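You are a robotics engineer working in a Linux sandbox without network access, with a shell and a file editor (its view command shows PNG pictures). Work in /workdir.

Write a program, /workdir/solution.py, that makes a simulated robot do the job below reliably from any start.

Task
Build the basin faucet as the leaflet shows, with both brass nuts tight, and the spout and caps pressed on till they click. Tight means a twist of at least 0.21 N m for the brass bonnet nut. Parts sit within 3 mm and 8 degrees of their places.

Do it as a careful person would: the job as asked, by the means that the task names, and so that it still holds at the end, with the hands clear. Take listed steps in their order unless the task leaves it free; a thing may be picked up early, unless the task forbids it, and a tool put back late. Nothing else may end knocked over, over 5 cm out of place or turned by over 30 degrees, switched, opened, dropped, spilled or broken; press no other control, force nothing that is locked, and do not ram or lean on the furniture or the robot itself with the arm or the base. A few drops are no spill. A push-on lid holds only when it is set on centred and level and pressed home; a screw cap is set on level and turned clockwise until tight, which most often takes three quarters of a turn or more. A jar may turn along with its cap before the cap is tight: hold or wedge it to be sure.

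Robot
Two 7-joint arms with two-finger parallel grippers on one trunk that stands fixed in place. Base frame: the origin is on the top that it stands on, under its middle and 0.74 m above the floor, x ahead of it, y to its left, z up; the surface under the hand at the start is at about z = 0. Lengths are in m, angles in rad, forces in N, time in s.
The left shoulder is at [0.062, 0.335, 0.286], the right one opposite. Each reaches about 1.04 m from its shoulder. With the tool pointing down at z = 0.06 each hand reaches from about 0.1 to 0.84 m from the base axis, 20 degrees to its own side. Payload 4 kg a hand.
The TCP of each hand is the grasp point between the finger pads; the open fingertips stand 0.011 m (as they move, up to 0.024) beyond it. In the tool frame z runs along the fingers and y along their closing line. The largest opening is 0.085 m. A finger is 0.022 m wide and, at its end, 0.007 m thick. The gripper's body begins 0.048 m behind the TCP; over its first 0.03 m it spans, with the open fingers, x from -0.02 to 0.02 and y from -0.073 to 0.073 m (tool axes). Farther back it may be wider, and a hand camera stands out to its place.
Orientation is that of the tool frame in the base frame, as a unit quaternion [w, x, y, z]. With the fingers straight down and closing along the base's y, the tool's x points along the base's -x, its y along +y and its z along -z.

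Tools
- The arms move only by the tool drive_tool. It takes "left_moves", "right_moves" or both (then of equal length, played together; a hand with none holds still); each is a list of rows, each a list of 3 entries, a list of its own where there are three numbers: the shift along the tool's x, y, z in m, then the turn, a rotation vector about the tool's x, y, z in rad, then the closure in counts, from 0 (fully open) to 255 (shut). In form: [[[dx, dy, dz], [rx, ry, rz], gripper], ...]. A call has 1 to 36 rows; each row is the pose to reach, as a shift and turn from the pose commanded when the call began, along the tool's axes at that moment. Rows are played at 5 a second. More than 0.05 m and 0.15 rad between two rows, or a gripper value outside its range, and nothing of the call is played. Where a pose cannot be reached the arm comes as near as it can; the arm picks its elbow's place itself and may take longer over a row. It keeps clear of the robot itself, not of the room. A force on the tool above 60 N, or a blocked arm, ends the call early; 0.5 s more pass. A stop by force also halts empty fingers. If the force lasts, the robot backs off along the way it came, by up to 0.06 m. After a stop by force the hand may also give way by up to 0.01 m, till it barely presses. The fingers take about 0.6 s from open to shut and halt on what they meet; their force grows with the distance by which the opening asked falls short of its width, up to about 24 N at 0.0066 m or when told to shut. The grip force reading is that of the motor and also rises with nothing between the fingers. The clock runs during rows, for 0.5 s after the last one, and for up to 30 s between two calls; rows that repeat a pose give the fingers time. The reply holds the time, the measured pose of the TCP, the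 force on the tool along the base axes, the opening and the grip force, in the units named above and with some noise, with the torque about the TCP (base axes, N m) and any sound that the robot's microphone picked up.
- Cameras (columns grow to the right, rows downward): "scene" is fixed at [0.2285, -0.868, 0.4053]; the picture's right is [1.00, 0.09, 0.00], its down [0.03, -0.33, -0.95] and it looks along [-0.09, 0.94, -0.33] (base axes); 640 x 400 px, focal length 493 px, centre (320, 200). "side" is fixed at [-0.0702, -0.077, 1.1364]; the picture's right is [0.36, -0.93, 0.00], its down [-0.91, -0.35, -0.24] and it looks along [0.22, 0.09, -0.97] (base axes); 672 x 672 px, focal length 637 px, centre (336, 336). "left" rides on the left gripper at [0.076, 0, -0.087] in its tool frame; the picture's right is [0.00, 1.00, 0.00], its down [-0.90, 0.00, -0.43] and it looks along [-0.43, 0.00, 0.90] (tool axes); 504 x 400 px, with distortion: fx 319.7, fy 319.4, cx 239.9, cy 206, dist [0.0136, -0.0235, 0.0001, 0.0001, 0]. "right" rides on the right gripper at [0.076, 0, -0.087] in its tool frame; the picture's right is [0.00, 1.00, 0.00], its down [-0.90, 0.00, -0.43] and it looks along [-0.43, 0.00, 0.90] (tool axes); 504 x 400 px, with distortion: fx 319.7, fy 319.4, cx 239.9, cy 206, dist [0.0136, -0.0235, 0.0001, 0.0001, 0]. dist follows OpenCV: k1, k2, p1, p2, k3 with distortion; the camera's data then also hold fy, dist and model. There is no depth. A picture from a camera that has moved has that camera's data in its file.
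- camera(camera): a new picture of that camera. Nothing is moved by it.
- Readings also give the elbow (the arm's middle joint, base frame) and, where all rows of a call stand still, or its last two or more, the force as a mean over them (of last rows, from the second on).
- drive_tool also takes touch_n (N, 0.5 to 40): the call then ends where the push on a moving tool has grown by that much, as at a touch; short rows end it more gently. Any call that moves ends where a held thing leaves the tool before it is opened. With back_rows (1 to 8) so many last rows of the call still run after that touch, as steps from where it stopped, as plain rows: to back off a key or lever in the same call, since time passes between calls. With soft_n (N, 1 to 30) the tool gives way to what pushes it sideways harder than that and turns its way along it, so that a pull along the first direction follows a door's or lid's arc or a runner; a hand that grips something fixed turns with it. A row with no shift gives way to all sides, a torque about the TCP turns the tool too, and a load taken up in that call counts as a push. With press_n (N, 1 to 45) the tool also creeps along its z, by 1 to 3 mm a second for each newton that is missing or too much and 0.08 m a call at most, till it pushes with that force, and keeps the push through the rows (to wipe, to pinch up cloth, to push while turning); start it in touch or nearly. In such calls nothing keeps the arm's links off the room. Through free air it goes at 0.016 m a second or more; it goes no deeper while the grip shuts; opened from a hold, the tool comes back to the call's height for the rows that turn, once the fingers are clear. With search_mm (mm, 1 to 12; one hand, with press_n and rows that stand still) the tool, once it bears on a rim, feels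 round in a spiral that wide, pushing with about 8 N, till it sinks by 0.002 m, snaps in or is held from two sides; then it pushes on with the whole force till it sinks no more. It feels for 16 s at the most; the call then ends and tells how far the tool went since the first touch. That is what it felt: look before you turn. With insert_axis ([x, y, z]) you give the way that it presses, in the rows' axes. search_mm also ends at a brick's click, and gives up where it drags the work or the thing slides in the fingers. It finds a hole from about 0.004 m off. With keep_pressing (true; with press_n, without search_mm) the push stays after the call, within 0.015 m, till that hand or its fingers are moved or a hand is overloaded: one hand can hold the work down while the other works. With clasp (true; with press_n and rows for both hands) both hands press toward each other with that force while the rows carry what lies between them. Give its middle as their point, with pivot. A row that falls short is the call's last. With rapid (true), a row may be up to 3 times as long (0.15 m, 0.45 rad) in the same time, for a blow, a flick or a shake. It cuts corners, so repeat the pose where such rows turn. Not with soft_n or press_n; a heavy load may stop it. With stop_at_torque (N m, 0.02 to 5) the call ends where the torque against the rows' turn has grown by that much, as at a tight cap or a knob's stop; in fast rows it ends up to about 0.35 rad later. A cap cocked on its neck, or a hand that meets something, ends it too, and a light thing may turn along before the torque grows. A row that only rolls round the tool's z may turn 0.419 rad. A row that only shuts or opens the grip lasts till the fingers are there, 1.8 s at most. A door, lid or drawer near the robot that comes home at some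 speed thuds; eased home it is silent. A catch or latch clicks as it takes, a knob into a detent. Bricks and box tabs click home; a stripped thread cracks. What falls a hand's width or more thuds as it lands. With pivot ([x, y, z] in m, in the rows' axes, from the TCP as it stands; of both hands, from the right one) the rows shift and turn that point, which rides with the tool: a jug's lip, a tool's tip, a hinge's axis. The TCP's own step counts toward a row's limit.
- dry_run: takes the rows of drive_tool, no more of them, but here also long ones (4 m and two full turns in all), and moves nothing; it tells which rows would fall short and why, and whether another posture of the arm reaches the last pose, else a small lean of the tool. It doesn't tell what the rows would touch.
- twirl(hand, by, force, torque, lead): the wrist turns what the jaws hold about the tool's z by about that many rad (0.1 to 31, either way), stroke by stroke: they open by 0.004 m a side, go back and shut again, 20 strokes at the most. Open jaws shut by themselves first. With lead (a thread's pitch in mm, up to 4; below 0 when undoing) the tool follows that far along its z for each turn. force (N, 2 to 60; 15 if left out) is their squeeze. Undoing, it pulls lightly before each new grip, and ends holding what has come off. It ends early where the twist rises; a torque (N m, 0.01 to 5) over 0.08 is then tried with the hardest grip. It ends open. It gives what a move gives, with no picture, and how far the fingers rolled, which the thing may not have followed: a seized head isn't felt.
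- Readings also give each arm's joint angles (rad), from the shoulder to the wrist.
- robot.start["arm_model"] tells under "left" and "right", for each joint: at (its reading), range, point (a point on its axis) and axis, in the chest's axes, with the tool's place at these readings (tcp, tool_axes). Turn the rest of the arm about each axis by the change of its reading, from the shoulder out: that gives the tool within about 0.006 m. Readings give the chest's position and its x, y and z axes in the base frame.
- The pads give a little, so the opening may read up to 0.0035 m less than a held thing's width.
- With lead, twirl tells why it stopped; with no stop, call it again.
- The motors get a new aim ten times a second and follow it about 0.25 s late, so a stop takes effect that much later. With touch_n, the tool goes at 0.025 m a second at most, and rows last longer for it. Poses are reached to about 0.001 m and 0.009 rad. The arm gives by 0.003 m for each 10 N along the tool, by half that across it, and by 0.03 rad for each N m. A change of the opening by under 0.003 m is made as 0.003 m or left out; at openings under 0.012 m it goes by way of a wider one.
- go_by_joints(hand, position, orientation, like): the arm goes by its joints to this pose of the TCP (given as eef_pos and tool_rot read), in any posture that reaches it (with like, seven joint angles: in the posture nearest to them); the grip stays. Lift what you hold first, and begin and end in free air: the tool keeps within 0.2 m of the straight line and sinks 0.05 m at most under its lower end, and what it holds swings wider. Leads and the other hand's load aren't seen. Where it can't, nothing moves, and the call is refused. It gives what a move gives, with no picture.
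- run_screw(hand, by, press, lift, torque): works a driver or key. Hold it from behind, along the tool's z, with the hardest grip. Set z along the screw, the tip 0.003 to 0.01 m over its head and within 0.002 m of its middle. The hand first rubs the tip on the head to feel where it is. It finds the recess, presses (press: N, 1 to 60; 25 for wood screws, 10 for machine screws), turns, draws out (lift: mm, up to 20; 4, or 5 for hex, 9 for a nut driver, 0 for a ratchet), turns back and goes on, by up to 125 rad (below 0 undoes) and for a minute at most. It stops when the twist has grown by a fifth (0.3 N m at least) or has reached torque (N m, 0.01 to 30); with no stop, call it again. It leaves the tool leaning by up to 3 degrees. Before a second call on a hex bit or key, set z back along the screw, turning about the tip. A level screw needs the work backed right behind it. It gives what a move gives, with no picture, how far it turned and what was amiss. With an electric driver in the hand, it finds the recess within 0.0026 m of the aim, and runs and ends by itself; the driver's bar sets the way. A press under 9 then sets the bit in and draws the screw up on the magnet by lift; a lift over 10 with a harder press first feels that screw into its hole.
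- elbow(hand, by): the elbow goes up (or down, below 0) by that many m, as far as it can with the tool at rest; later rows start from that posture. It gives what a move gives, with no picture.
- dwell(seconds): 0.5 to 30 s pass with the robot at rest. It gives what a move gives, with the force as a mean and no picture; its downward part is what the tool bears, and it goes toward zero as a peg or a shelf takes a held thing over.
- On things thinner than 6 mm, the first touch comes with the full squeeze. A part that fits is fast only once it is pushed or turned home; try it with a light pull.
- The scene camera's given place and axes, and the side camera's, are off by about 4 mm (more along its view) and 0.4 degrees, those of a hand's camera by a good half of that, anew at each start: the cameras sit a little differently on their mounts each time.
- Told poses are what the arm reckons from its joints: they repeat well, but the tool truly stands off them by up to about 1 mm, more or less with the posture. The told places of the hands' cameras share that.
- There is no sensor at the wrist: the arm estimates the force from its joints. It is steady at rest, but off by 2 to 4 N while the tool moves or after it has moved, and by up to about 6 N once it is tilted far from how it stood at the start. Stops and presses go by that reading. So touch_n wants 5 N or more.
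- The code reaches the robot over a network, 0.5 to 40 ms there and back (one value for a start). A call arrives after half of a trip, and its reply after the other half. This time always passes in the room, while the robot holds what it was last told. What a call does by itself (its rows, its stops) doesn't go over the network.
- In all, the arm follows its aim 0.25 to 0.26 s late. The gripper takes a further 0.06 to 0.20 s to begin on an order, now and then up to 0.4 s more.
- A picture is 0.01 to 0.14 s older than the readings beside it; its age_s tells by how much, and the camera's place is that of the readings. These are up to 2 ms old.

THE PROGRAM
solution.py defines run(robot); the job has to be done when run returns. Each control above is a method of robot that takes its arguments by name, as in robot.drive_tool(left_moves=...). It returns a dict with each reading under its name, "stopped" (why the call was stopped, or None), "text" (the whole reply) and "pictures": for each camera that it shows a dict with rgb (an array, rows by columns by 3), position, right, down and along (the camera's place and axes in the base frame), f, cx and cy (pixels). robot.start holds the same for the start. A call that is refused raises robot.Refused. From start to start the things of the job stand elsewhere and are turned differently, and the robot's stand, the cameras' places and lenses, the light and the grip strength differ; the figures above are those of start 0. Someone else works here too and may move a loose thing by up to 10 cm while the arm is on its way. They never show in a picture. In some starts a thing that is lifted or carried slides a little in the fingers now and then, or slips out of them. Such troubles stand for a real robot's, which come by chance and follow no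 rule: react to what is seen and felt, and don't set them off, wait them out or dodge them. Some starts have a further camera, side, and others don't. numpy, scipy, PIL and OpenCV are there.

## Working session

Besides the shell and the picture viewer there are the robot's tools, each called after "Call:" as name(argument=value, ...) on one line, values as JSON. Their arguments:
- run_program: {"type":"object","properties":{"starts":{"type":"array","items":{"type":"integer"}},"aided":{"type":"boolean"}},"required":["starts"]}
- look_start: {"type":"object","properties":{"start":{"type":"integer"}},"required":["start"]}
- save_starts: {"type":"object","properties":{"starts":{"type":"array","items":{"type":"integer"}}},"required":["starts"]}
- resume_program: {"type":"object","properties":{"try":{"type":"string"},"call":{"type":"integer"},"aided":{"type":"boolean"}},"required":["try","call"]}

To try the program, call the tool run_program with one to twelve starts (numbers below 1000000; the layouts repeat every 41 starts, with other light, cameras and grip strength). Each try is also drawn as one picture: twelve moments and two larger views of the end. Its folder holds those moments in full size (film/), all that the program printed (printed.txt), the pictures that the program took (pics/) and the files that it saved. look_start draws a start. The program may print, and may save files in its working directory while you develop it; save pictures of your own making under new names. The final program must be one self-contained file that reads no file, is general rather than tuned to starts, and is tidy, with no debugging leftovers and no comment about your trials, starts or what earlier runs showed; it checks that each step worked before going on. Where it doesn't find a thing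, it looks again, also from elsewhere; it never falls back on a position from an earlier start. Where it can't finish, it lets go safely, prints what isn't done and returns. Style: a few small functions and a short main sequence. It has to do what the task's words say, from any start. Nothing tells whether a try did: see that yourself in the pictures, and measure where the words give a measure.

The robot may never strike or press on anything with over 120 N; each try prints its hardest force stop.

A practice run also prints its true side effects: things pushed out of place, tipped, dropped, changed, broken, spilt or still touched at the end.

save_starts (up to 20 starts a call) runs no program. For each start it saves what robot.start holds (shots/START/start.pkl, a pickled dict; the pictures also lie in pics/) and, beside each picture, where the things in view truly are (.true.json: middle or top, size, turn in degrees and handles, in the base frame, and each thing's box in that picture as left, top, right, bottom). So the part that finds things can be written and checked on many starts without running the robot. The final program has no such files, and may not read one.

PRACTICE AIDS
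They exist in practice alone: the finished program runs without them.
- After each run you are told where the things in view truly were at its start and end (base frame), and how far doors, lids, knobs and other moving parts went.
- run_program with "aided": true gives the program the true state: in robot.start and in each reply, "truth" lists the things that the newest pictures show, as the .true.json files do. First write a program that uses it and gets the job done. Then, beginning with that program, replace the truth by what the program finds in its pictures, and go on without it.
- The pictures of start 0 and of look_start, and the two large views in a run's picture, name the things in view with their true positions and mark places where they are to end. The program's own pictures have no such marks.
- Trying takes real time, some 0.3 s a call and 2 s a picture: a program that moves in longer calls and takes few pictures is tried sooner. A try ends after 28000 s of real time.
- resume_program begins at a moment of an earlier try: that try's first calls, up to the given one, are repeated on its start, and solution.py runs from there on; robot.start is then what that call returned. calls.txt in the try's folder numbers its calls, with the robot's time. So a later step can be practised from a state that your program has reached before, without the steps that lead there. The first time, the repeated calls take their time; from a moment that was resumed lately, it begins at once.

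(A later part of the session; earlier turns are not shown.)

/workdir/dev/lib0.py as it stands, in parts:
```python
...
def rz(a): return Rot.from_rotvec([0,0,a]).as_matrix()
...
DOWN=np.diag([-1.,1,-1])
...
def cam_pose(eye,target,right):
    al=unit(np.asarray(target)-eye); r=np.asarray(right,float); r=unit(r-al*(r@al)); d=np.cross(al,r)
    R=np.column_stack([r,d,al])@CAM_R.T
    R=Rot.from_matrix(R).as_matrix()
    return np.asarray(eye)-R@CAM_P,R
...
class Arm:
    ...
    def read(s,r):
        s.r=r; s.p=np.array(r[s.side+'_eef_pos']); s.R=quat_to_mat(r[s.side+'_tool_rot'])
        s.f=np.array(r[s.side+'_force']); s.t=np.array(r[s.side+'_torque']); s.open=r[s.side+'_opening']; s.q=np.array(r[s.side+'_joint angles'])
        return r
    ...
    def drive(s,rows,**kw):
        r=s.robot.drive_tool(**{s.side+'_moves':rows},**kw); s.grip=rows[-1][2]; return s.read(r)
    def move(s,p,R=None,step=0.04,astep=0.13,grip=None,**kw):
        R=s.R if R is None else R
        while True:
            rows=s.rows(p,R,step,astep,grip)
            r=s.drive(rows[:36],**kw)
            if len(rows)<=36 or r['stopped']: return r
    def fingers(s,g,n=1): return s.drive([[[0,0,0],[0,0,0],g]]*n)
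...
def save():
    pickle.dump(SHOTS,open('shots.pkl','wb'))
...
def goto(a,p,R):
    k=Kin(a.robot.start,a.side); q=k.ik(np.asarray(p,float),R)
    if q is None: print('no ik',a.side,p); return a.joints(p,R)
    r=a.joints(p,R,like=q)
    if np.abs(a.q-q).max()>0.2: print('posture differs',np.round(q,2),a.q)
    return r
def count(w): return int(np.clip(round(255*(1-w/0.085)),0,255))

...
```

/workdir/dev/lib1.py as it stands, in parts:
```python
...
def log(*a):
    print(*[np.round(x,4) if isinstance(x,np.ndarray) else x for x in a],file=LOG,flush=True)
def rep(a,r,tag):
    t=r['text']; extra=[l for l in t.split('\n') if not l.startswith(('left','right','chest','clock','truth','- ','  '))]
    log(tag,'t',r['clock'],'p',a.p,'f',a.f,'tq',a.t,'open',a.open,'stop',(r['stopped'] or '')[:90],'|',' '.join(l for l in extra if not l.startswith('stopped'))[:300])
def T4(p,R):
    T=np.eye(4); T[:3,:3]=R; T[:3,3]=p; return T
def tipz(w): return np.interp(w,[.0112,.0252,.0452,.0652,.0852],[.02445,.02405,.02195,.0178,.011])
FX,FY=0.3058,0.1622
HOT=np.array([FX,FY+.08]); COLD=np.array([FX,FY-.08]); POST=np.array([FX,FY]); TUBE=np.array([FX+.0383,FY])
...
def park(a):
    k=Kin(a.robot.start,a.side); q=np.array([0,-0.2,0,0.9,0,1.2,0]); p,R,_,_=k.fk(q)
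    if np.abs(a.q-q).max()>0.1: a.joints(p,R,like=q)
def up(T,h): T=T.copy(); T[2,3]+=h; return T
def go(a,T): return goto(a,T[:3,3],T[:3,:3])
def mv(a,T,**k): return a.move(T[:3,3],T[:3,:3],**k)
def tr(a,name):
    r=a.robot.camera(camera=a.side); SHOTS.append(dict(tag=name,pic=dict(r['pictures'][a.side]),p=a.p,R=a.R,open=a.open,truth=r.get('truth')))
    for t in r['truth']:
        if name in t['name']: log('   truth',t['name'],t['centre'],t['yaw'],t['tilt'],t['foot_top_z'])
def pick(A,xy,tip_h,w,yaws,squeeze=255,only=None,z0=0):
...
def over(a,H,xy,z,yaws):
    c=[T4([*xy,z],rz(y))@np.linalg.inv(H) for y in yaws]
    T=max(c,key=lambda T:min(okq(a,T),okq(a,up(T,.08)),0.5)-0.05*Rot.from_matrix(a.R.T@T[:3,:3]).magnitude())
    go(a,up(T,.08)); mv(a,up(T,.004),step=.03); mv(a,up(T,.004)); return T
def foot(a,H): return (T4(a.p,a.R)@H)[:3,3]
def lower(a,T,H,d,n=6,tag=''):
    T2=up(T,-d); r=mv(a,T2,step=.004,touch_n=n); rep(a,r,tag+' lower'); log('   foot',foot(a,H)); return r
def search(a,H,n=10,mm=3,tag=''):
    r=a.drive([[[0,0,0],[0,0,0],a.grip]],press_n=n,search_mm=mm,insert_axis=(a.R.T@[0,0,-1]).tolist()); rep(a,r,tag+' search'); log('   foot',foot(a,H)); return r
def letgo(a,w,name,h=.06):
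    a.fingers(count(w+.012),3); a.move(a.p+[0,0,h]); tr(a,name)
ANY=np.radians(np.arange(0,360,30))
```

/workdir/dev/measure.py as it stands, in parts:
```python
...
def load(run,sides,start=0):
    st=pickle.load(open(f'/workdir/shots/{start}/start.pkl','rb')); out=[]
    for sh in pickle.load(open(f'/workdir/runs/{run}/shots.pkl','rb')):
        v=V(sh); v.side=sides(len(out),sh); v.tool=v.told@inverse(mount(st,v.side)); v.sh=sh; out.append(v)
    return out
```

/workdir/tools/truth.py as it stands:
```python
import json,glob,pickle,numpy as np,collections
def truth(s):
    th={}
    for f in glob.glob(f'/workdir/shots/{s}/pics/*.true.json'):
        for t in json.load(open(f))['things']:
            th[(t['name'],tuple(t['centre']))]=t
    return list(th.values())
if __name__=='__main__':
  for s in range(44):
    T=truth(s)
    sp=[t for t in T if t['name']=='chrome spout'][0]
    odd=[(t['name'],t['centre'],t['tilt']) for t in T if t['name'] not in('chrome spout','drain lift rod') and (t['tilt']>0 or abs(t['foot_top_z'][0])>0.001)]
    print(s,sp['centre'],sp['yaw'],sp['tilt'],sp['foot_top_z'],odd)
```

```bash
cd /workdir && cut -c1-330 runs/012_start0/log.txt | awk '!/truth/ || !seen[$0]++'
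```

```text
pick left (0.425, 0.113) tilt 0.0
grip t 28.8 p [0.4253 0.1133 0.0281] f [ 0.7 -1.   1.5] tq [ 0.04 -0.11 -0.11] open 0.0184 stop stopped in row 3 (left hand): the held thing left the tool; the commanded pose is now the  | 
   truth rubber seat [0.424, 0.113, 0.175] 81.0 1 [0.171, 0.179]
   truth rubber seat [0.151, 0.163, 0.004] 133.0 0 [0.0, 0.008]
   truth rubber seat [0.305, 0.242, 0.064] 81.0 1 [0.06, 0.069]
seat lower t 35.6 p [0.3059 0.242  0.081 ] f [ 0.2 -1.4  3.9] tq [-0.33  0.03 -0.19] open 0.0184 stop  | 
   foot [0.3056 0.2418 0.0529]
   truth rubber seat [0.305, 0.241, 0.039] 102.0 49 [0.027, 0.051]
pick right (0.151, 0.163) tilt 0.0
grip t 59.0 p [0.151  0.1638 0.0289] f [-0.7  0.4  2.1] tq [0.03 0.05 0.1 ] open 0.0184 stop stopped in row 3 (right hand): the held thing left the tool; the commanded pose is now the | 
   truth rubber seat [0.153, 0.163, 0.174] 137.0 1 [0.17, 0.178]
   truth rubber seat [0.307, 0.084, 0.065] 137.0 2 [0.06, 0.069]
seat lower t 65.3 p [0.3057 0.0828 0.0824] f [ 0.2 -0.4  4.4] tq [0.02 0.07 0.15] open 0.0184 stop  | 
   foot [0.3058 0.0818 0.0535]
   truth rubber seat [0.306, 0.081, 0.04] 149.0 68 [0.026, 0.054]
pick right (0.184, 0.407) tilt 16.0
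grip t 82.0 p [0.1813 0.4018 0.0778] f [0.2 1.2 3. ] tq [-0.09  0.13  0.11] open 0.006 stop  | 
   truth red valve cartridge [0.184, 0.407, 0.185] 60.0 1 [0.154, 0.217]
   truth blue valve cartridge [0.224, 0.298, 0.031] -27.0 0 [0.0, 0.062]
   truth red valve cartridge [0.306, 0.242, 0.092] 89.0 1 [0.06, 0.123]
cart lower t 90.5 p [0.3064 0.2366 0.1331] f [0.7 0.7 2.9] tq [-0.24  0.3   0.14] open 0.006 stop stopped in row 4 (right hand): the force on the tool changed by as much as was asked; the  | 
   foot [0.3069 0.2419 0.0553]
   truth red valve cartridge [0.307, 0.241, 0.086] 89.0 2 [0.055, 0.118]
cart search t 98.1 p [0.3044 0.2347 0.1154] f [0.4 0.7 3.7] tq [-0.34  0.13  0.02] open 0.006 stop stopped in row 1 (right hand): it sank and bears again, or is held from two sides; the com | the right tool went since the first touch: [-0.0019, -0.0017, -0.0109]
   foot [0.3049 0.2407 0.0376]
   truth red valve cartridge [0.305, 0.24, 0.069] 91.0 0 [0.038, 0.1]
pick right (0.224, 0.298) tilt 0.0
grip t 110.8 p [0.2244 0.2983 0.0614] f [-0.3  0.9  1.3] tq [-0.07  0.07  0.07] open 0.008 stop  | 
   truth blue valve cartridge [0.223, 0.297, 0.2] -27.0 0 [0.169, 0.231]
   truth blue valve cartridge [0.306, 0.082, 0.091] -90.0 0 [0.06, 0.122]
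cart lower t 119.0 p [0.305  0.08   0.1113] f [-1.3 -1.8  3.4] tq [-0.17  0.29 -0.05] open 0.008 stop stopped in row 5 (right hand): the force on the tool changed by as much as was asked; the  | 
   foot [0.3046 0.0802 0.0499]
   truth blue valve cartridge [0.305, 0.08, 0.081] -90.0 0 [0.05, 0.112]
cart search t 136.2 p [0.3042 0.0797 0.1077] f [0.  3.1 9. ] tq [-0.04  0.1   0.13] open 0.008 stop  | the right tool went since the first touch: [-0.0009, -0.0007, -0.0032]
   foot [0.3047 0.081  0.0463]
   truth blue valve cartridge [0.301, 0.076, 0.08] -88.0 12 [0.046, 0.114]
pick left (0.449, 0.325) tilt 0.0
grip t 155.9 p [0.4483 0.3249 0.0284] f [ 0.5 -0.5  1. ] tq [ 0.14 -0.11 -0.04] open 0.0324 stop  | 
   truth brass bonnet nut [0.45, 0.326, 0.18] -168.0 0 [0.171, 0.189]
   truth brass bonnet nut [0.576, 0.501, 0.009] -167.0 0 [0.0, 0.018]
   truth brass bonnet nut [0.305, 0.242, 0.108] -169.0 0 [0.099, 0.118]
nut lower t 164.7 p [0.3051 0.2416 0.0827] f [-1.  -1.1  1. ] tq [-0.07 -0.18  0.05] open 0.032 stop stopped in row 14 (left hand): the force on the tool changed by as much as was asked; the  | 
   foot [0.3059 0.2418 0.0543]
   truth brass bonnet nut [0.305, 0.242, 0.064] -167.0 4 [0.053, 0.074]
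twirl t 224.2 p [0.3051 0.2402 0.0818] f [-0.3 -0.7  1.7] tq [ 0.14 -0.06 -0.15] open 0.0484 stop  | fingers rolled: 12.008 strokes: 6
   truth brass bonnet nut [0.305, 0.24, 0.057] -133.0 0 [0.048, 0.066]
twirl t 278.8 p [0.3051 0.2394 0.0801] f [ 0.6 -1.2  1.1] tq [ 0.26  0.04 -0.03] open 0.0484 stop the twist at the wrist rose to the torque asked for | fingers rolled: 9.425 strokes: 6
   truth brass bonnet nut [0.305, 0.24, 0.055] 23.0 0 [0.046, 0.064]
pick left (0.576, 0.501) tilt 0.0
grip t 290.5 p [0.5765 0.5013 0.0278] f [-0.9 -1.6  1.3] tq [ 0.23 -0.27 -0.09] open 0.032 stop  | 
   truth brass bonnet nut [0.575, 0.5, 0.18] -167.0 0 [0.171, 0.189]
   truth brass bonnet nut [0.307, 0.082, 0.11] -168.0 31 [0.092, 0.128]
nut lower t 299.8 p [0.3067 0.0843 0.1081] f [0.3 0.  3.4] tq [ 0.02 -0.08 -0.36] open 0.0316 stop stopped in row 6 (left hand): the force on the tool changed by as much as was asked; the c | 
   foot [0.3061 0.0842 0.0803]
   truth brass bonnet nut [0.307, 0.085, 0.091] -173.0 60 [0.069, 0.113]
twirl t 321.9 p [0.3052 0.0808 0.1078] f [ 0.2 -0.4  2.5] tq [ 0.14 -0.16 -0.19] open 0.0 stop the grip shut on nothing | fingers rolled: 3.142 strokes: 2
   truth brass bonnet nut [0.38, 0.012, 0.009] 6.0 180 [0.0, 0.018]
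```

```bash
cd /workdir && sed -i 's/FX,FY=0.3058,0.1622/FX,FY=0.305,0.160/' dev/lib1.py && cat > dev/e5.py <<'EOF'
def press(a,n,tag,rows=5):
    r=a.drive([[[0,0,0],[0,0,0],a.grip]]*rows,press_n=n,insert_axis=(a.R.T@[0,0,-1]).tolist()); rep(a,r,tag+' press %d'%n); return r
def run(robot):
    A=[Arm(robot,'left'),Arm(robot,'right')]; L,Rr=A
    try:
        for xy,v in (((0.425,0.113),HOT),((0.151,0.163),COLD)):
            a,H=pick(A,xy,0.004,0.019,ANY,count(0.0172))
            T=over(a,H,v,0.056,ANY); tr(a,'seat'); mv(a,up(T,-0.0035),step=.003); letgo(a,0.012,'seat'); a.move(a.p+[0,0,.05])
        for xy,y0,v in (((0.184,0.407),60,HOT),((0.224,0.298),-27,COLD)):
            a,H=pick(A,xy,0.036,0.008,np.radians(y0+np.array([0,90,180,270])))
            H=H@T4([0,0,0],rz(np.radians(y0)))
            T=over(a,H,v,0.056,np.radians([90,-90])); lower(a,T,H,0.03,tag='cart')
            if foot(a,H)[2]>0.04: search(a,H,tag='cart')
            letgo(a,0.008,'cartr'); a.move(a.p+[0,0,.05])
        for xy,v in (((0.449,0.325),HOT),((0.576,0.501),COLD)):
            a,H=pick(A,xy,0.005,0.033,ANY)
            T=over(a,H,v,0.1,ANY); lower(a,T,H,0.06,tag='nut'); tr(a,'nut')
            r=a.read(robot.twirl(hand=a.side,by=30,force=20,torque=0.3,lead=1.5)); rep(a,r,'twirl'); tr(a,'nut')
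            letgo(a,0.033,'nut'); a.move(a.p+[0,0,.05])
        for xy,v in (((0.355,0.449),HOT),((0.203,0.541),COLD)):
            a,H=pick(A,xy,0.014,0.0424,ANY)
            T=over(a,H,v,0.1,ANY); lower(a,T,H,0.08,tag='cover'); letgo(a,0.0424,'cover'); a.move(a.p+[0,0,.05])
        for xy,w,n in (((0.448,0.27),0.026,'bushing'),((0.157,0.091),0.044,'collar')):
            a,H=pick(A,xy,0.003,w,np.radians([60,90,120,-60,-90,-120,0,180]))
            T=over(a,H,POST,0.07,np.radians(np.arange(0,360,5))[[abs((rz(y)@np.linalg.inv(H)[:3,:3])[1,1])>0.99 for y in np.radians(np.arange(0,360,5))]]); lower(a,T,H,0.05,tag=n); letgo(a,w,n); a.move(a.p+[0,0,.05])
        park(L)
        S=T4([0.292,-0.1085,0.015],np.array([[-1,0,0],[0,0,1],[0,1,0.]]).T)
        G=T4([0,0.015,0.028],np.array([[0,0,-1],[1,0,0],[0,-1,0.]]).T)
        T=S@G; a=Rr; go(a,up(T,.17)); a.fingers(count(0.046)); tr(a,'spout'); mv(a,up(T,.03)); mv(a,T,step=.015); rep(a,a.fingers(255,3),'spout grip'); mv(a,up(T,.2)); rep(a,a.read(robot.dwell(seconds=1)),'spout up'); tr(a,'spout')
        S=T4([0.36,0,0.22],rz(np.pi)); go(a,S@G); mv(a,S@G); tr(a,'spout')
        G2=T4([0,0,0.08],DOWN); T=S@G2; go(L,up(T,.1)); L.fingers(count(0.046)); tr(L,'spout'); mv(L,T,step=.02); mv(L,T); rep(L,L.fingers(255,3),'take'); tr(L,'spout')
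        a.fingers(count(0.06),3); a.move(a.p-0.1*a.R[:,2]); tr(L,'spout'); park(a)
        a=L; H=np.linalg.inv(G2); T=over(a,H,POST,0.07,[np.pi]); tr(a,'spout'); lower(a,T,H,0.05,tag='spout'); tr(a,'spout')
        for n in (10,20,30): press(a,n,'spout'); tr(a,'spout')
        letgo(a,0.03,'spout'); a.move(a.p+[0,0,.05])
        for xy,y0,v in (((0.4,-0.007),-18,HOT),((0.095,-0.208),-167,COLD)):
            a,H=pick(A,xy,0.003,0.03,np.radians(y0+45+np.array([0,90,180,270])))
            H=H@T4([0,0,0],rz(np.radians(y0)))
            T=over(a,H,v,0.1,np.radians([0,90,180,-90])); tr(a,'handle'); lower(a,T,H,0.04,tag='handle'); tr(a,'handle')
            if foot(a,H)[2]>0.085: search(a,H,tag='handle')
            letgo(a,0.03,'handle'); a.move(a.p+[0,0,.05])
        for xy,v in (((0.313,-0.198),HOT),((0.292,-0.328),COLD)):
            a,H=pick(A,xy,0.003,0.021,ANY)
            T=over(a,H,v,0.1,ANY); lower(a,T,H,0.02,tag='cap'); tr(a,'cap')
            for n in (10,20): press(a,n,'cap'); tr(a,'cap')
            letgo(a,0.021,'cap'); a.move(a.p+[0,0,.05])
        a,H=pick(A,(0.428,0.434),0.1,0.014,ANY,z0=0.005); tr(a,'rod')
        T=over(a,H,TUBE,0.054,ANY); tr(a,'rod'); lower(a,T,H,0.04,tag='rod')
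        if foot(a,H)[2]>0.045: search(a,H,tag='rod')
        letgo(a,0.014,'rod'); a.move(a.p+[0,0,.05])
    finally:
        save()
EOF
cat dev/lib0.py dev/lib1.py dev/e5.py > solution.py; python -c "
import sys; sys.path.insert(0,'tools')
from truth import *
print(sorted((t['name'],t['centre']) for t in truth(41))[:4]);print(sorted((t['name'],t['centre']) for t in truth(0))[:4])"
```

```text
[('blue index cap', [0.292, -0.328, 0.007]), ('blue valve cartridge', [0.224, 0.298, 0.031]), ('brass bonnet nut', [0.449, 0.325, 0.009]), ('brass bonnet nut', [0.576, 0.501, 0.009])]
[('blue index cap', [0.292, -0.328, 0.007]), ('blue valve cartridge', [0.224, 0.298, 0.031]), ('brass bonnet nut', [0.449, 0.325, 0.009]), ('brass bonnet nut', [0.576, 0.501, 0.009])]
```

Call:
run_program(starts=[0], aided=true)

```text
start 0: the program crashed; ended at 498 s after 219 calls; force stops 0; side effects: none; picture: runs/013_start0/film.png
truly, at the start (base frame, m): rubber seat middle [0.425, 0.113, 0.004], turned 84.0 degrees; red valve cartridge middle [0.184, 0.407, 0.031], turned 60.0 degrees; chrome valve cover middle [0.355, 0.449, 0.021], turned -152.0 degrees; cross handle middle [0.095, -0.208, 0.01], turned -167.0 degrees; rubber seat middle [0.151, 0.163, 0.004], turned 133.0 degrees; blue valve cartridge middle [0.224, 0.298, 0.031], turned -27.0 degrees; chrome valve cover middle [0.203, 0.541, 0.021], turned -9.0 degrees; cross handle middle [0.4, -0.007, 0.01], turned -18.0 degrees; nylon bushing middle [0.448, 0.27, 0.005], turned 56.0 degrees; chrome spout collar middle [0.157, 0.091, 0.007], turned -30.0 degrees; drain lift rod middle [0.428, 0.434, 0.062], turned -98.0 degrees; brass bonnet nut middle [0.449, 0.325, 0.009], turned -169.0 degrees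; red index cap middle [0.313, -0.198, 0.007], turned 128.0 degrees; brass bonnet nut middle [0.576, 0.501, 0.009], turned -167.0 degrees; blue index cap middle [0.292, -0.328, 0.007], turned 85.0 degrees; chrome spout middle [0.24, -0.067, 0.013], turned -179.0 degrees
truly, at the end (base frame, m): rubber seat middle [0.304, 0.239, 0.034], turned 74.0 degrees; red valve cartridge middle [0.305, 0.24, 0.069], turned 90.0 degrees; chrome valve cover middle [0.305, 0.239, 0.051], turned -152.0 degrees; cross handle middle [0.095, -0.208, 0.01], turned -167.0 degrees; rubber seat middle [0.306, 0.08, 0.034], turned 135.0 degrees; blue valve cartridge middle [0.305, 0.079, 0.069], turned -90.0 degrees; chrome valve cover middle [0.304, 0.08, 0.051], turned -10.0 degrees; cross handle middle [0.306, 0.24, 0.082], turned 0.0 degrees; nylon bushing middle [0.305, 0.16, 0.035], turned 1.0 degrees; chrome spout collar middle [0.305, 0.161, 0.037], turned 25.0 degrees; drain lift rod middle [0.428, 0.434, 0.062], turned -98.0 degrees; brass bonnet nut middle [0.305, 0.24, 0.056], turned 54.0 degrees; red index cap middle [0.313, -0.198, 0.007], turned 128.0 degrees; brass bonnet nut middle [0.305, 0.08, 0.056], turned 15.0 degrees; blue index cap middle [0.292, -0.328, 0.007], turned 85.0 degrees; chrome spout middle [0.254, 0.161, 0.089], turned -91.0 degrees
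posture differs [ 0.35  0.01  0.    2.17  0.    0.96 -0.35] [ 1.480e-01  1.700e-02 -1.970e-01  2.166e+00  2.000e-03  9.600e-01
 -3.460e-01]
posture differs [-0.98  0.01  0.    2.21 -0.    0.92  0.46] [-0.579  0.003  0.405  2.222  0.     0.918  0.463]
Traceback (most recent call last):
  File "solution.py", line 211, in run
    a,H=pick(A,xy,0.003,0.03,np.radians(y0+45+np.array([0,90,180,270])))
        ~~~~^^^^^^^^^^^^^^^^^^^^^^^^^^^^^^^^^^^^^^^^^^^^^^^^^^^^^^^^^^^^
  File "solution.py", line 159, in pick
    go(a,up(T,.17)); a.fingers(count(w+.014)); mv(a,up(T,.03)); mv(a,T,step=.015); mv(a,T)
    ~~^^^^^^^^^^^^^
  File "solution.py", line 139, in go
    def go(a,T): return goto(a,T[:3,3],T[:3,:3])
                        ~~~~^^^^^^^^^^^^^^^^^^^^
  File "solution.py", line 97, in goto
    r=a.joints(p,R,like=q)
  File "solution.py", line 42, in joints
    return s.read(s.robot.go_by_joints(hand=s.side,position=list(map(float,p)),orientation=mat_to_quat(R),**kw))
                  ~~~~~~~~~~~~~~~~~~~~^^^^^^^^^^^^^^^^^^^^^^^^^^^^^^^^^^^^^^^^^^^^^^^^^^^^^^^^^^^^^^^^^^^^^^^^^
Refused: it found no way there; nothing moved
```

```bash
cd /workdir && cut -c1-300 runs/013_start0/log.txt | sed 's/stopped in row//; s/the force on the tool changed by as much as was asked.*|/TOUCH |/' | awk '!/truth/ || !seen[$0]++'
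```

```text
pick left (0.425, 0.113) tilt 0.0
grip t 29.1 p [0.4251 0.1129 0.0287] f [ 0.6 -0.6  1.3] tq [-0.08  0.04 -0.19] open 0.0184 stop  3 (left hand): the held thing left the tool; the commanded pose is now the  | 
   truth rubber seat [0.305, 0.24, 0.065] 83.0 0 [0.061, 0.069]
   truth rubber seat [0.151, 0.163, 0.004] 133.0 0 [0.0, 0.008]
   truth rubber seat [0.304, 0.239, 0.034] 74.0 0 [0.03, 0.038]
pick right (0.151, 0.163) tilt 0.0
grip t 58.8 p [0.1511 0.1629 0.0284] f [-2.   1.5  1.7] tq [-0.14 -0.25  0.19] open 0.0184 stop  | 
   truth rubber seat [0.306, 0.08, 0.065] 133.0 0 [0.061, 0.069]
   truth rubber seat [0.306, 0.08, 0.034] 135.0 0 [0.03, 0.038]
pick right (0.184, 0.407) tilt 16.0
grip t 82.1 p [0.1811 0.4017 0.0769] f [-0.5  0.8  1.5] tq [-0.06  0.02  0.07] open 0.006 stop  | 
cart lower t 91.5 p [0.3056 0.2343 0.1151] f [0.2 0.1 3.4] tq [-0.16  0.14  0.21] open 0.006 stop  9 (right hand): TOUCH | 
   foot [0.3055 0.2404 0.0382]
   truth red valve cartridge [0.305, 0.24, 0.069] 90.0 0 [0.038, 0.1]
   truth blue valve cartridge [0.224, 0.298, 0.031] -27.0 0 [0.0, 0.062]
pick right (0.224, 0.298) tilt 0.0
grip t 103.5 p [0.2242 0.2985 0.0605] f [-0.9  0.8  0.6] tq [-0.05 -0.03  0.03] open 0.008 stop  | 
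cart lower t 112.3 p [0.3049 0.0798 0.0984] f [ 0.4 -0.4  1.1] tq [-0.02  0.16  0.14] open 0.008 stop  8 (right hand): TOUCH | 
   foot [0.3043 0.0797 0.0379]
   truth blue valve cartridge [0.305, 0.079, 0.069] -90.0 0 [0.038, 0.1]
pick left (0.449, 0.325) tilt 0.0
grip t 132.1 p [0.4492 0.3248 0.028 ] f [ 0.3 -0.3  2.4] tq [-0.18  0.    0.14] open 0.0324 stop  | 
nut lower t 141.2 p [0.3052 0.2402 0.0784] f [ 0.6 -1.7  3.4] tq [ 0.13  0.11 -0.05] open 0.032 stop  16 (left hand): TOUCH | 
   foot [0.305  0.2404 0.0504]
   truth brass bonnet nut [0.305, 0.24, 0.059] -167.0 0 [0.05, 0.068]
   truth brass bonnet nut [0.576, 0.501, 0.009] -167.0 0 [0.0, 0.018]
twirl t 203.9 p [0.305  0.2394 0.0748] f [-0.2  0.4  1.8] tq [-0.22 -0.22  0.23] open 0.0484 stop  | fingers rolled: 15.01 strokes: 6
   truth brass bonnet nut [0.305, 0.24, 0.056] 54.0 0 [0.047, 0.065]
pick left (0.576, 0.501) tilt 0.0
grip t 218.2 p [0.5755 0.5006 0.0282] f [ 0.  -1.1  1.2] tq [ 0.33 -0.08  0.07] open 0.032 stop  | 
nut lower t 229.3 p [0.3051 0.0797 0.0784] f [-0.6 -1.2  3.2] tq [ 0.14 -0.21 -0.12] open 0.032 stop  15 (left hand): TOUCH | 
   foot [0.3055 0.0801 0.0502]
   truth brass bonnet nut [0.305, 0.08, 0.059] -167.0 0 [0.05, 0.068]
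twirl t 293.8 p [0.305  0.0803 0.0753] f [-0.2 -0.5  1.7] tq [ 0.1   0.02 -0.24] open 0.0484 stop  | fingers rolled: 15.708 strokes: 6
   truth brass bonnet nut [0.305, 0.08, 0.056] 15.0 0 [0.047, 0.065]
pick left (0.355, 0.449) tilt 0.0
grip t 310.8 p [0.356  0.4486 0.0365] f [-0.3 -0.8  1.8] tq [ 0.09 -0.2   0.03] open 0.042 stop  | 
cover lower t 322.0 p [0.3058 0.2394 0.0668] f [-1.  -1.6  3.5] tq [ 0.2  -0.23 -0.1 ] open 0.042 stop  20 (left hand): TOUCH | 
   foot [0.3049 0.2397 0.0303]
   truth chrome valve cover [0.305, 0.239, 0.051] -152.0 0 [0.03, 0.072]
   truth chrome valve cover [0.203, 0.541, 0.021] -9.0 0 [0.0, 0.042]
pick left (0.203, 0.541) tilt 0.0
grip t 335.2 p [0.2028 0.5409 0.0364] f [ 0.9 -0.3  2.2] tq [-0.02  0.1  -0.02] open 0.0416 stop  | 
cover lower t 349.4 p [0.304  0.08   0.0664] f [0.6 0.1 2.6] tq [ 0.19 -0.13  0.13] open 0.0416 stop  21 (left hand): TOUCH | 
   foot [0.3042 0.0802 0.03  ]
   truth chrome valve cover [0.304, 0.08, 0.051] -10.0 0 [0.03, 0.072]
pick left (0.448, 0.27) tilt 0.0
grip t 368.5 p [0.4486 0.2696 0.0275] f [-0.7 -1.2  2.7] tq [ 0.01 -0.22 -0.09] open 0.026 stop  | 
bushing lower t 377.5 p [0.3047 0.1594 0.0574] f [ 0.8 -1.   3.4] tq [-0.02  0.19  0.1 ] open 0.026 stop  13 (left hand): TOUCH | 
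   foot [0.3047 0.1601 0.0299]
   truth nylon bushing [0.305, 0.159, 0.035] 1.0 0 [0.03, 0.04]
pick right (0.157, 0.091) tilt 0.0
grip t 398.7 p [0.1569 0.0912 0.025 ] f [-0.5  0.5  1.1] tq [0.01 0.07 0.08] open 0.044 stop  | 
collar lower t 409.8 p [0.3049 0.1604 0.055 ] f [-0.4 -1.1  3.1] tq [0.08 0.2  0.06] open 0.044 stop  14 (right hand): TOUCH | 
   foot [0.3051 0.1603 0.03  ]
   truth chrome spout collar [0.305, 0.161, 0.037] 25.0 0 [0.03, 0.044]
   truth chrome spout [0.24, -0.067, 0.013] -179.0 90 [-0.004, 0.031]
spout grip t 430.9 p [ 0.2918 -0.0806  0.0302] f [-1.2 -0.7  1.5] tq [ 0.08 -0.03  0.12] open 0.03 stop  | 
spout up t 433.9 p [ 0.2925 -0.0797  0.2303] f [-0.6 -0.1 -0.3] tq [ 0.07 -0.02  0.05] open 0.03 stop  | 
   truth chrome spout [0.242, -0.065, 0.213] 158.0 91 [0.196, 0.231]
   truth chrome spout [0.308, 0.002, 0.263] -92.0 1 [0.218, 0.308]
take t 450.7 p [0.3601 0.     0.3007] f [-0.4  0.8  1. ] tq [ 0.13 -0.32 -0.11] open 0.03 stop  | 
   truth chrome spout [0.308, 0.002, 0.262] -92.0 1 [0.217, 0.308]
   truth chrome spout [0.309, 0.001, 0.262] -92.0 1 [0.216, 0.307]
   truth chrome spout [0.254, 0.161, 0.115] -91.0 1 [0.069, 0.161]
spout lower t 464.3 p [0.3047 0.1598 0.1283] f [-0.4  0.1  4. ] tq [-0.03  0.01 -0.18] open 0.03 stop  9 (left hand): TOUCH | 
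   foot [0.3049 0.1598 0.0483]
   truth chrome spout [0.254, 0.161, 0.089] -91.0 1 [0.043, 0.135]
spout press 10 t 465.8 p [0.3049 0.1596 0.1281] f [-1.   0.5  9.1] tq [ 0.01  0.07 -0.17] open 0.03 stop  | 
spout press 20 t 467.4 p [0.3054 0.1599 0.1267] f [-1.7  2.3 19.3] tq [ 0.05 -0.08 -0.05] open 0.03 stop  | heard: snap
   truth chrome spout [0.254, 0.161, 0.089] -91.0 0 [0.044, 0.133]
spout press 30 t 468.9 p [0.3059 0.16   0.1217] f [-2.6  2.3 22.3] tq [-0.02 -0.08  0.04] open 0.03 stop  | 
pick left (0.4, -0.007) tilt 0.0
grip t 486.4 p [ 0.4004 -0.0064  0.0272] f [-0.1  0.4  2.3] tq [-0.08 -0.1  -0.13] open 0.0304 stop  | 
   truth cross handle [0.095, -0.208, 0.01] -167.0 0 [0.0, 0.02]
   truth cross handle [0.305, 0.24, 0.115] 0.0 0 [0.105, 0.125]
handle lower t 495.0 p [0.3057 0.2402 0.0994] f [ 0.  -1.7  2.8] tq [ 0.11 -0.08 -0.1 ] open 0.03 stop  11 (left hand): TOUCH | 
   foot [0.3055 0.2396 0.0722]
   truth cross handle [0.306, 0.24, 0.082] 0.0 0 [0.072, 0.092]
pick left (0.095, -0.208) tilt 0.0
```

```bash
cd /workdir && grep -n -i "twirl\|press_n" runs/013_start0/calls.txt | cut -c1-200; tail -8 runs/013_start0/calls.txt | cut -c1-160
cat > dev/e6.py <<'EOF'
def press(a,n,tag,rows=5):
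    r=a.drive([[[0,0,0],[0,0,0],a.grip]]*rows,press_n=n,insert_axis=(a.R.T@[0,0,-1]).tolist()); rep(a,r,tag+' press %d'%n); log({k:v for k,v in r.items() if not k.startswith(('left','right','chest','text','truth'))}); return r
def run(robot):
    robot.start.setdefault('arm_model',pickle.load(open('/workdir/shots/0/start.pkl','rb'))['arm_model']) if 'arm_model' not in robot.start else 0
    A=[Arm(robot,'left'),Arm(robot,'right')]; L,Rr=A
    try:
        for xy,y0,v in (((0.095,-0.208),-167,COLD),):
            a,H=pick(A,xy,0.003,0.03,np.radians(y0+45+np.array([0,90,180,270])),only='right')
            H=H@T4([0,0,0],rz(np.radians(y0)))
            T=over(a,H,v,0.1,np.radians([0,90,180,-90])); tr(a,'handle'); lower(a,T,H,0.04,tag='handle'); tr(a,'handle')
            if foot(a,H)[2]>0.075: search(a,H,tag='handle')
            letgo(a,0.03,'handle'); a.move(a.p+[0,0,.05])
        for xy,v in (((0.313,-0.198),HOT),((0.292,-0.328),COLD)):
            a,H=pick(A,xy,0.003,0.021,ANY)
            T=over(a,H,v,0.1,ANY); lower(a,T,H,0.02,tag='cap'); tr(a,'cap')
            for n in (7,10,14,20): press(a,n,'cap'); tr(a,'cap')
            letgo(a,0.021,'cap'); a.move(a.p+[0,0,.05])
        a,H=pick(A,(0.428,0.434),0.1,0.014,ANY,z0=0.005); tr(a,'rod')
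        T=over(a,H,TUBE,0.054,ANY); tr(a,'rod'); lower(a,T,H,0.04,tag='rod')
        if foot(a,H)[2]>0.045: search(a,H,tag='rod')
        letgo(a,0.014,'rod'); a.move(a.p+[0,0,.05])
        for e in ((0.305,0.16,0.33),(0.2,0.16,0.27),(0.42,0.2,0.3)):
            goto(a,*cam_pose(np.array(e),[0.305,0.16,0.06],[0,1,0])); tr(a,'end')
    finally:
        save()
EOF
cat dev/lib0.py dev/lib1.py dev/e6.py > solution.py
```

```text
78:78 203.9 s twirl
96:96 293.8 s twirl
211 492.3 s drive_tool
212 492.3 s camera
213 495.0 s drive_tool
214 495.0 s camera
215 496.4 s drive_tool
216 497.3 s drive_tool
217 497.3 s camera
218 498.2 s drive_tool
```

Call:
resume_program(try="013_start0", call=218, aided=true)

```text
start 0: the program ran to its end; ended at 672 s after 92 calls; force stops 0; side effects: none; picture: runs/014_start0/film.png
truly, at the start (base frame, m): rubber seat middle [0.425, 0.113, 0.004], turned 84.0 degrees; red valve cartridge middle [0.184, 0.407, 0.031], turned 60.0 degrees; chrome valve cover middle [0.355, 0.449, 0.021], turned -152.0 degrees; cross handle middle [0.095, -0.208, 0.01], turned -167.0 degrees; rubber seat middle [0.151, 0.163, 0.004], turned 133.0 degrees; blue valve cartridge middle [0.224, 0.298, 0.031], turned -27.0 degrees; chrome valve cover middle [0.203, 0.541, 0.021], turned -9.0 degrees; cross handle middle [0.4, -0.007, 0.01], turned -18.0 degrees; nylon bushing middle [0.448, 0.27, 0.005], turned 56.0 degrees; chrome spout collar middle [0.157, 0.091, 0.007], turned -30.0 degrees; drain lift rod middle [0.428, 0.434, 0.062], turned -98.0 degrees; brass bonnet nut middle [0.449, 0.325, 0.009], turned -169.0 degrees; red index cap middle [0.313, -0.198, 0.007], turned 128.0 degrees; brass bonnet nut middle [0.576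, 0.501, 0.009], turned -167.0 degrees; blue index cap middle [0.292, -0.328, 0.007], turned 85.0 degrees; chrome spout middle [0.24, -0.067, 0.013], turned -179.0 degrees
truly, at the end (base frame, m): rubber seat middle [0.304, 0.24, 0.034], turned 74.0 degrees; red valve cartridge middle [0.305, 0.241, 0.069], turned 89.0 degrees; chrome valve cover middle [0.305, 0.24, 0.051], turned -151.0 degrees; cross handle middle [0.305, 0.08, 0.082], turned -91.0 degrees; rubber seat middle [0.306, 0.079, 0.034], turned 135.0 degrees; blue valve cartridge middle [0.305, 0.08, 0.069], turned -91.0 degrees; chrome valve cover middle [0.305, 0.08, 0.051], turned -10.0 degrees; cross handle middle [0.305, 0.241, 0.082], turned -1.0 degrees; nylon bushing middle [0.305, 0.16, 0.035], turned 1.0 degrees; chrome spout collar middle [0.305, 0.161, 0.037], turned 25.0 degrees; drain lift rod middle [0.344, 0.161, 0.087], turned -105.0 degrees; brass bonnet nut middle [0.305, 0.24, 0.056], turned 54.0 degrees; red index cap middle [0.272, -0.122, 0.007], turned 82.0 degrees; brass bonnet nut middle [0.305, 0.08, 0.056], turned 15.0 degrees; blue index cap middle [0.305, 0.08, 0.099], turned 83.0 degrees; chrome spout middle [0.254, 0.161, 0.089], turned -91.0 degrees
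no ik left [ 0.292   -0.328    0.19717]
```

```bash
cd /workdir && cut -c1-300 runs/014_start0/log.txt | sed 's/stopped in row//; s/the force on the tool changed by as much as was asked.*|/TOUCH |/' | awk '!/truth/ || !seen[$0]++'
```

```text
pick right (0.095, -0.208) tilt -24.000000000000004
grip t 515.0 p [ 0.0997 -0.2007  0.0309] f [-2.2  0.4  4.5] tq [0.02 0.1  0.22] open 0.0292 stop  | 
   truth cross handle [0.301, 0.085, 0.111] -90.0 3 [0.098, 0.123]
   truth cross handle [0.306, 0.24, 0.082] 0.0 0 [0.072, 0.092]
handle lower t 523.5 p [0.2995 0.0864 0.1356] f [-0.4 -0.3  1.9] tq [0.16 0.02 0.15] open 0.0204 stop  2 (right hand): TOUCH | 
   foot [0.3055 0.0803 0.1047]
handle search t 534.1 p [0.3007 0.0824 0.1072] f [0.1 0.2 3.4] tq [0.22 0.11 0.17] open 0.0204 stop  1 (right hand): it sank and bears again, or is held from two sides; the com | the right tool went since the first touch: [0.0014, -0.0043, -0.0285]
   foot [0.3078 0.0757 0.0766]
   truth cross handle [0.304, 0.08, 0.082] -90.0 0 [0.072, 0.092]
pick left (0.313, -0.198) tilt 0.0
grip t 553.9 p [ 0.313  -0.1981  0.0268] f [ 0.9 -0.3  2. ] tq [-0.22  0.1   0.01] open 0.0 stop  | 
cap lower t 562.3 p [0.3056 0.2395 0.1238] f [ 0.8 -0.5  1.6] tq [ 0.03 -0.11 -0.02] open 0.0 stop  4 (left hand): TOUCH | 
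   foot [0.3055 0.2396 0.097 ]
   truth red index cap [0.272, -0.122, 0.007] 82.0 0 [0.0, 0.013]
   truth blue index cap [0.292, -0.328, 0.007] 85.0 0 [0.0, 0.013]
cap press 7 t 563.8 p [0.3056 0.2394 0.1234] f [-0.5 -0.4  6.4] tq [0.06 0.02 0.  ] open 0.0 stop  | 
{'stopped': None, 'clock': 563.8, 'pictures': {}}
cap press 10 t 565.4 p [0.3054 0.2395 0.1233] f [-1.2 -0.1  9.3] tq [ 0.05  0.01 -0.01] open 0.0 stop  | 
{'stopped': None, 'clock': 565.4, 'pictures': {}}
cap press 14 t 566.9 p [0.3054 0.2395 0.1233] f [-1.8  0.1 12.1] tq [ 0.05  0.03 -0.02] open 0.0 stop  | 
{'stopped': None, 'clock': 566.9, 'pictures': {}}
cap press 20 t 568.5 p [0.3055 0.2396 0.1233] f [-3.3  0.7 20.4] tq [ 0.08  0.07 -0.01] open 0.0 stop  | 
{'stopped': None, 'clock': 568.5, 'pictures': {}}
pick left (0.292, -0.328) tilt 0.0
grip t 592.8 p [ 0.2915 -0.3277  0.0271] f [-0.3  0.3  1.4] tq [-0.19 -0.12 -0.17] open 0.0204 stop  | 
cap lower t 603.1 p [0.3051 0.0797 0.1195] f [ 0.2 -0.4  1.5] tq [-0.03  0.15  0.03] open 0.0204 stop  6 (left hand): TOUCH | heard: snap
   foot [0.3055 0.0795 0.0924]
   truth blue index cap [0.305, 0.08, 0.099] 84.0 1 [0.092, 0.106]
cap press 7 t 604.7 p [0.305  0.0792 0.1192] f [0.8 0.6 6.5] tq [-0.04  0.11 -0.1 ] open 0.0204 stop  | 
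{'stopped': None, 'clock': 604.7, 'pictures': {}}
   truth blue index cap [0.305, 0.08, 0.099] 84.0 1 [0.092, 0.105]
cap press 10 t 606.2 p [0.3052 0.0794 0.1191] f [-0.2 -0.3  8.8] tq [ 0.01  0.15 -0.1 ] open 0.0204 stop  | 
{'stopped': None, 'clock': 606.2, 'pictures': {}}
   truth blue index cap [0.305, 0.08, 0.099] 84.0 0 [0.092, 0.105]
cap press 14 t 607.8 p [0.3053 0.0792 0.119 ] f [-0.4  0.4 13.3] tq [-0.06  0.   -0.2 ] open 0.0204 stop  | 
{'stopped': None, 'clock': 607.8, 'pictures': {}}
   truth blue index cap [0.305, 0.079, 0.099] 84.0 1 [0.092, 0.105]
cap press 20 t 609.4 p [0.3056 0.0788 0.1187] f [-1.2  1.5 19.7] tq [-0.04  0.04 -0.17] open 0.0204 stop  | 
{'stopped': None, 'clock': 609.4, 'pictures': {}}
   truth blue index cap [0.306, 0.079, 0.099] 83.0 1 [0.092, 0.106]
   truth blue index cap [0.305, 0.08, 0.099] 83.0 0 [0.092, 0.105]
pick left (0.428, 0.434) tilt 0.0
grip t 630.2 p [0.4289 0.4346 0.1248] f [-0.1 -1.8  1.9] tq [-0.04 -0.06  0.03] open 0.0136 stop  | 
   truth drain lift rod [0.427, 0.433, 0.231] -99.0 1 [0.174, 0.288]
   truth drain lift rod [0.346, 0.159, 0.115] -98.0 1 [0.058, 0.171]
rod lower t 638.2 p [0.3454 0.1601 0.1718] f [-0.3 -0.6  1.2] tq [-0.06 -0.16 -0.18] open 0.0136 stop  4 (left hand): TOUCH | 
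   foot [0.3448 0.1595 0.052 ]
rod search t 656.8 p [0.3448 0.1626 0.1466] f [-2.2 -2.3  8.3] tq [ 0.07 -0.03 -0.15] open 0.0136 stop  | the left tool went since the first touch: [-0.0003, 0.0026, -0.0029]
   foot [0.3439 0.1624 0.0268]
   truth drain lift rod [0.344, 0.161, 0.087] -105.0 1 [0.03, 0.143]
```

```bash
cd /workdir
python -c "
import cv2,numpy as np,glob,pickle
S=pickle.load(open('runs/014_start0/shots.pkl','rb'))
ims=[s['pic']['rgb'][:,:,::-1] for s in S[-3:]]
S=pickle.load(open('runs/013_start0/shots.pkl','rb'))
print([(i,s['tag']) for i,s in enumerate(S)])
ims+=[S[i]['pic']['rgb'][:,:,::-1] for i in (0,1,20)]
cv2.imwrite('out/a.png',np.vstack([np.hstack(ims[k:k+3]) for k in (0,3)]))
"
cat > dev/e7.py <<'EOF'
def run(robot):
    robot.start.setdefault('arm_model',pickle.load(open('/workdir/shots/0/start.pkl','rb'))['arm_model']) if 'arm_model' not in robot.start else 0
    a=Arm(robot,'left')
    for tq in (0.3,0.3,0.3,0.4,0.55,0.8,1.2):
        r=a.read(robot.twirl(hand=a.side,by=12,force=20,torque=tq,lead=1.5)); rep(a,r,'twirl %.2f'%tq); tr(a,'nut'); log({k:v for k,v in r.items() if not k.startswith(('left','right','chest','text','truth'))})
EOF
cat dev/lib0.py dev/lib1.py dev/e7.py > solution.py
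```

```text
[(0, 'seat'), (1, 'seat'), (2, 'seat'), (3, 'seat'), (4, 'cartr'), (5, 'cartr'), (6, 'nut'), (7, 'nut'), (8, 'nut'), (9, 'nut'), (10, 'nut'), (11, 'nut'), (12, 'cover'), (13, 'cover'), (14, 'bushing'), (15, 'collar'), (16, 'spout'), (17, 'spout'), (18, 'spout'), (19, 'spout'), (20, 'spout'), (21, 'spout'), (22, 'spout'), (23, 'spout'), (24, 'spout'), (25, 'spout'), (26, 'spout'), (27, 'spout'), (28, 'handle'), (29, 'handle'), (30, 'handle')]
```

View /workdir/out/a.png

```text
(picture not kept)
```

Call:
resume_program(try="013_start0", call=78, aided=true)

```text
start 0: the program ran to its end; ended at 511 s after 14 calls; force stops 0; side effects: none; picture: runs/015_start0/film.png
truly, at the start (base frame, m): rubber seat middle [0.425, 0.113, 0.004], turned 84.0 degrees; red valve cartridge middle [0.184, 0.407, 0.031], turned 60.0 degrees; chrome valve cover middle [0.355, 0.449, 0.021], turned -152.0 degrees; cross handle middle [0.095, -0.208, 0.01], turned -167.0 degrees; rubber seat middle [0.151, 0.163, 0.004], turned 133.0 degrees; blue valve cartridge middle [0.224, 0.298, 0.031], turned -27.0 degrees; chrome valve cover middle [0.203, 0.541, 0.021], turned -9.0 degrees; cross handle middle [0.4, -0.007, 0.01], turned -18.0 degrees; nylon bushing middle [0.448, 0.27, 0.005], turned 56.0 degrees; chrome spout collar middle [0.157, 0.091, 0.007], turned -30.0 degrees; drain lift rod middle [0.428, 0.434, 0.062], turned -98.0 degrees; brass bonnet nut middle [0.449, 0.325, 0.009], turned -169.0 degrees; red index cap middle [0.313, -0.198, 0.007], turned 128.0 degrees; brass bonnet nut middle [0.576, 0.501, 0.009], turned -167.0 degrees; blue index cap middle [0.292, -0.328, 0.007], turned 85.0 degrees; chrome spout middle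 [0.24, -0.067, 0.013], turned -179.0 degrees
truly, at the end (base frame, m): rubber seat middle [0.304, 0.239, 0.034], turned 73.0 degrees; red valve cartridge middle [0.305, 0.24, 0.069], turned 88.0 degrees; chrome valve cover middle [0.355, 0.449, 0.021], turned -152.0 degrees; cross handle middle [0.095, -0.208, 0.01], turned -167.0 degrees; rubber seat middle [0.306, 0.08, 0.034], turned 135.0 degrees; blue valve cartridge middle [0.305, 0.079, 0.069], turned -90.0 degrees; chrome valve cover middle [0.203, 0.541, 0.021], turned -9.0 degrees; cross handle middle [0.4, -0.007, 0.01], turned -18.0 degrees; nylon bushing middle [0.448, 0.27, 0.005], turned 56.0 degrees; chrome spout collar middle [0.157, 0.091, 0.007], turned -30.0 degrees; drain lift rod middle [0.428, 0.434, 0.062], turned -98.0 degrees; brass bonnet nut middle [0.305, 0.24, 0.055], turned 152.0 degrees; red index cap middle [0.313, -0.198, 0.007], turned 128.0 degrees; brass bonnet nut middle [0.576, 0.501, 0.009], turned -167.0 degrees; blue index cap middle [0.292, -0.328, 0.007], turned 85.0 degrees; chrome spout middle [0.24, -0.067, 0.013], turned -179.0 degrees
```

```bash
cd /workdir && cut -c1-300 runs/015_start0/log.txt | grep -v 0.576
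```

```text
twirl 0.30 t 242.0 p [0.3051 0.2404 0.0736] f [ 0.1 -0.6  1.7] tq [ 0.17 -0.11  0.19] open 0.0484 stop the twist at the wrist rose to the torque asked for | fingers rolled: 4.259 strokes: 4
   truth brass bonnet nut [0.305, 0.24, 0.055] 160.0 0 [0.046, 0.064]
{'stopped': 'the twist at the wrist rose to the torque asked for', 'clock': 242.0, 'fingers rolled': 4.259, 'strokes': 4, 'pictures': {}}
twirl 0.30 t 253.7 p [0.3051 0.2405 0.0734] f [-0.2  0.   1.5] tq [ 0.01 -0.31 -0.17] open 0.0484 stop the twist at the wrist rose to the torque asked for | fingers rolled: 0.017 strokes: 2
   truth brass bonnet nut [0.305, 0.24, 0.055] 159.0 0 [0.046, 0.064]
{'stopped': 'the twist at the wrist rose to the torque asked for', 'clock': 253.7, 'fingers rolled': 0.017, 'strokes': 2, 'pictures': {}}
twirl 0.30 t 276.4 p [0.3047 0.2399 0.0738] f [-0.1  0.7  0.2] tq [-0.29  0.1  -0.19] open 0.0488 stop the twist at the wrist rose to the torque asked for | fingers rolled: 1.117 strokes: 4
   truth brass bonnet nut [0.305, 0.24, 0.055] 158.0 0 [0.046, 0.064]
{'stopped': 'the twist at the wrist rose to the torque asked for', 'clock': 276.4, 'fingers rolled': 1.117, 'strokes': 4, 'pictures': {}}
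twirl 0.40 t 354.8 p [0.3051 0.24   0.0795] f [ 0.7 -0.5  1.7] tq [-0.14 -0.15 -0.05] open 0.0492 stop the twist at the wrist rose to the torque asked for | fingers rolled: 9.25 strokes: 9
   truth brass bonnet nut [0.305, 0.24, 0.055] 156.0 0 [0.046, 0.064]
{'stopped': 'the twist at the wrist rose to the torque asked for', 'clock': 354.8, 'fingers rolled': 9.25, 'strokes': 9, 'pictures': {}}
twirl 0.55 t 392.1 p [0.306  0.2392 0.08  ] f [ 0.7 -1.3  0.6] tq [ 0.03 -0.01  0.01] open 0.0496 stop the twist at the wrist rose to the torque asked for | fingers rolled: 7.086 strokes: 4
   truth brass bonnet nut [0.305, 0.24, 0.055] 154.0 0 [0.046, 0.064]
{'stopped': 'the twist at the wrist rose to the torque asked for', 'clock': 392.1, 'fingers rolled': 7.086, 'strokes': 4, 'pictures': {}}
twirl 0.80 t 451.7 p [0.305  0.2402 0.0802] f [ 0.4 -0.6  1.3] tq [-0.01 -0.16 -0.12] open 0.0488 stop  | fingers rolled: 12.008 strokes: 5
   truth brass bonnet nut [0.305, 0.24, 0.055] 153.0 0 [0.046, 0.064]
{'stopped': None, 'clock': 451.7, 'fingers rolled': 12.008, 'strokes': 5, 'pictures': {}}
twirl 1.20 t 510.5 p [0.3049 0.2402 0.0803] f [0.6 0.4 1.1] tq [-0.2  -0.06 -0.03] open 0.0492 stop  | fingers rolled: 12.008 strokes: 5
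   truth brass bonnet nut [0.305, 0.24, 0.055] 152.0 0 [0.046, 0.064]
{'stopped': None, 'clock': 510.5, 'fingers rolled': 12.008, 'strokes': 5, 'pictures': {}}
```

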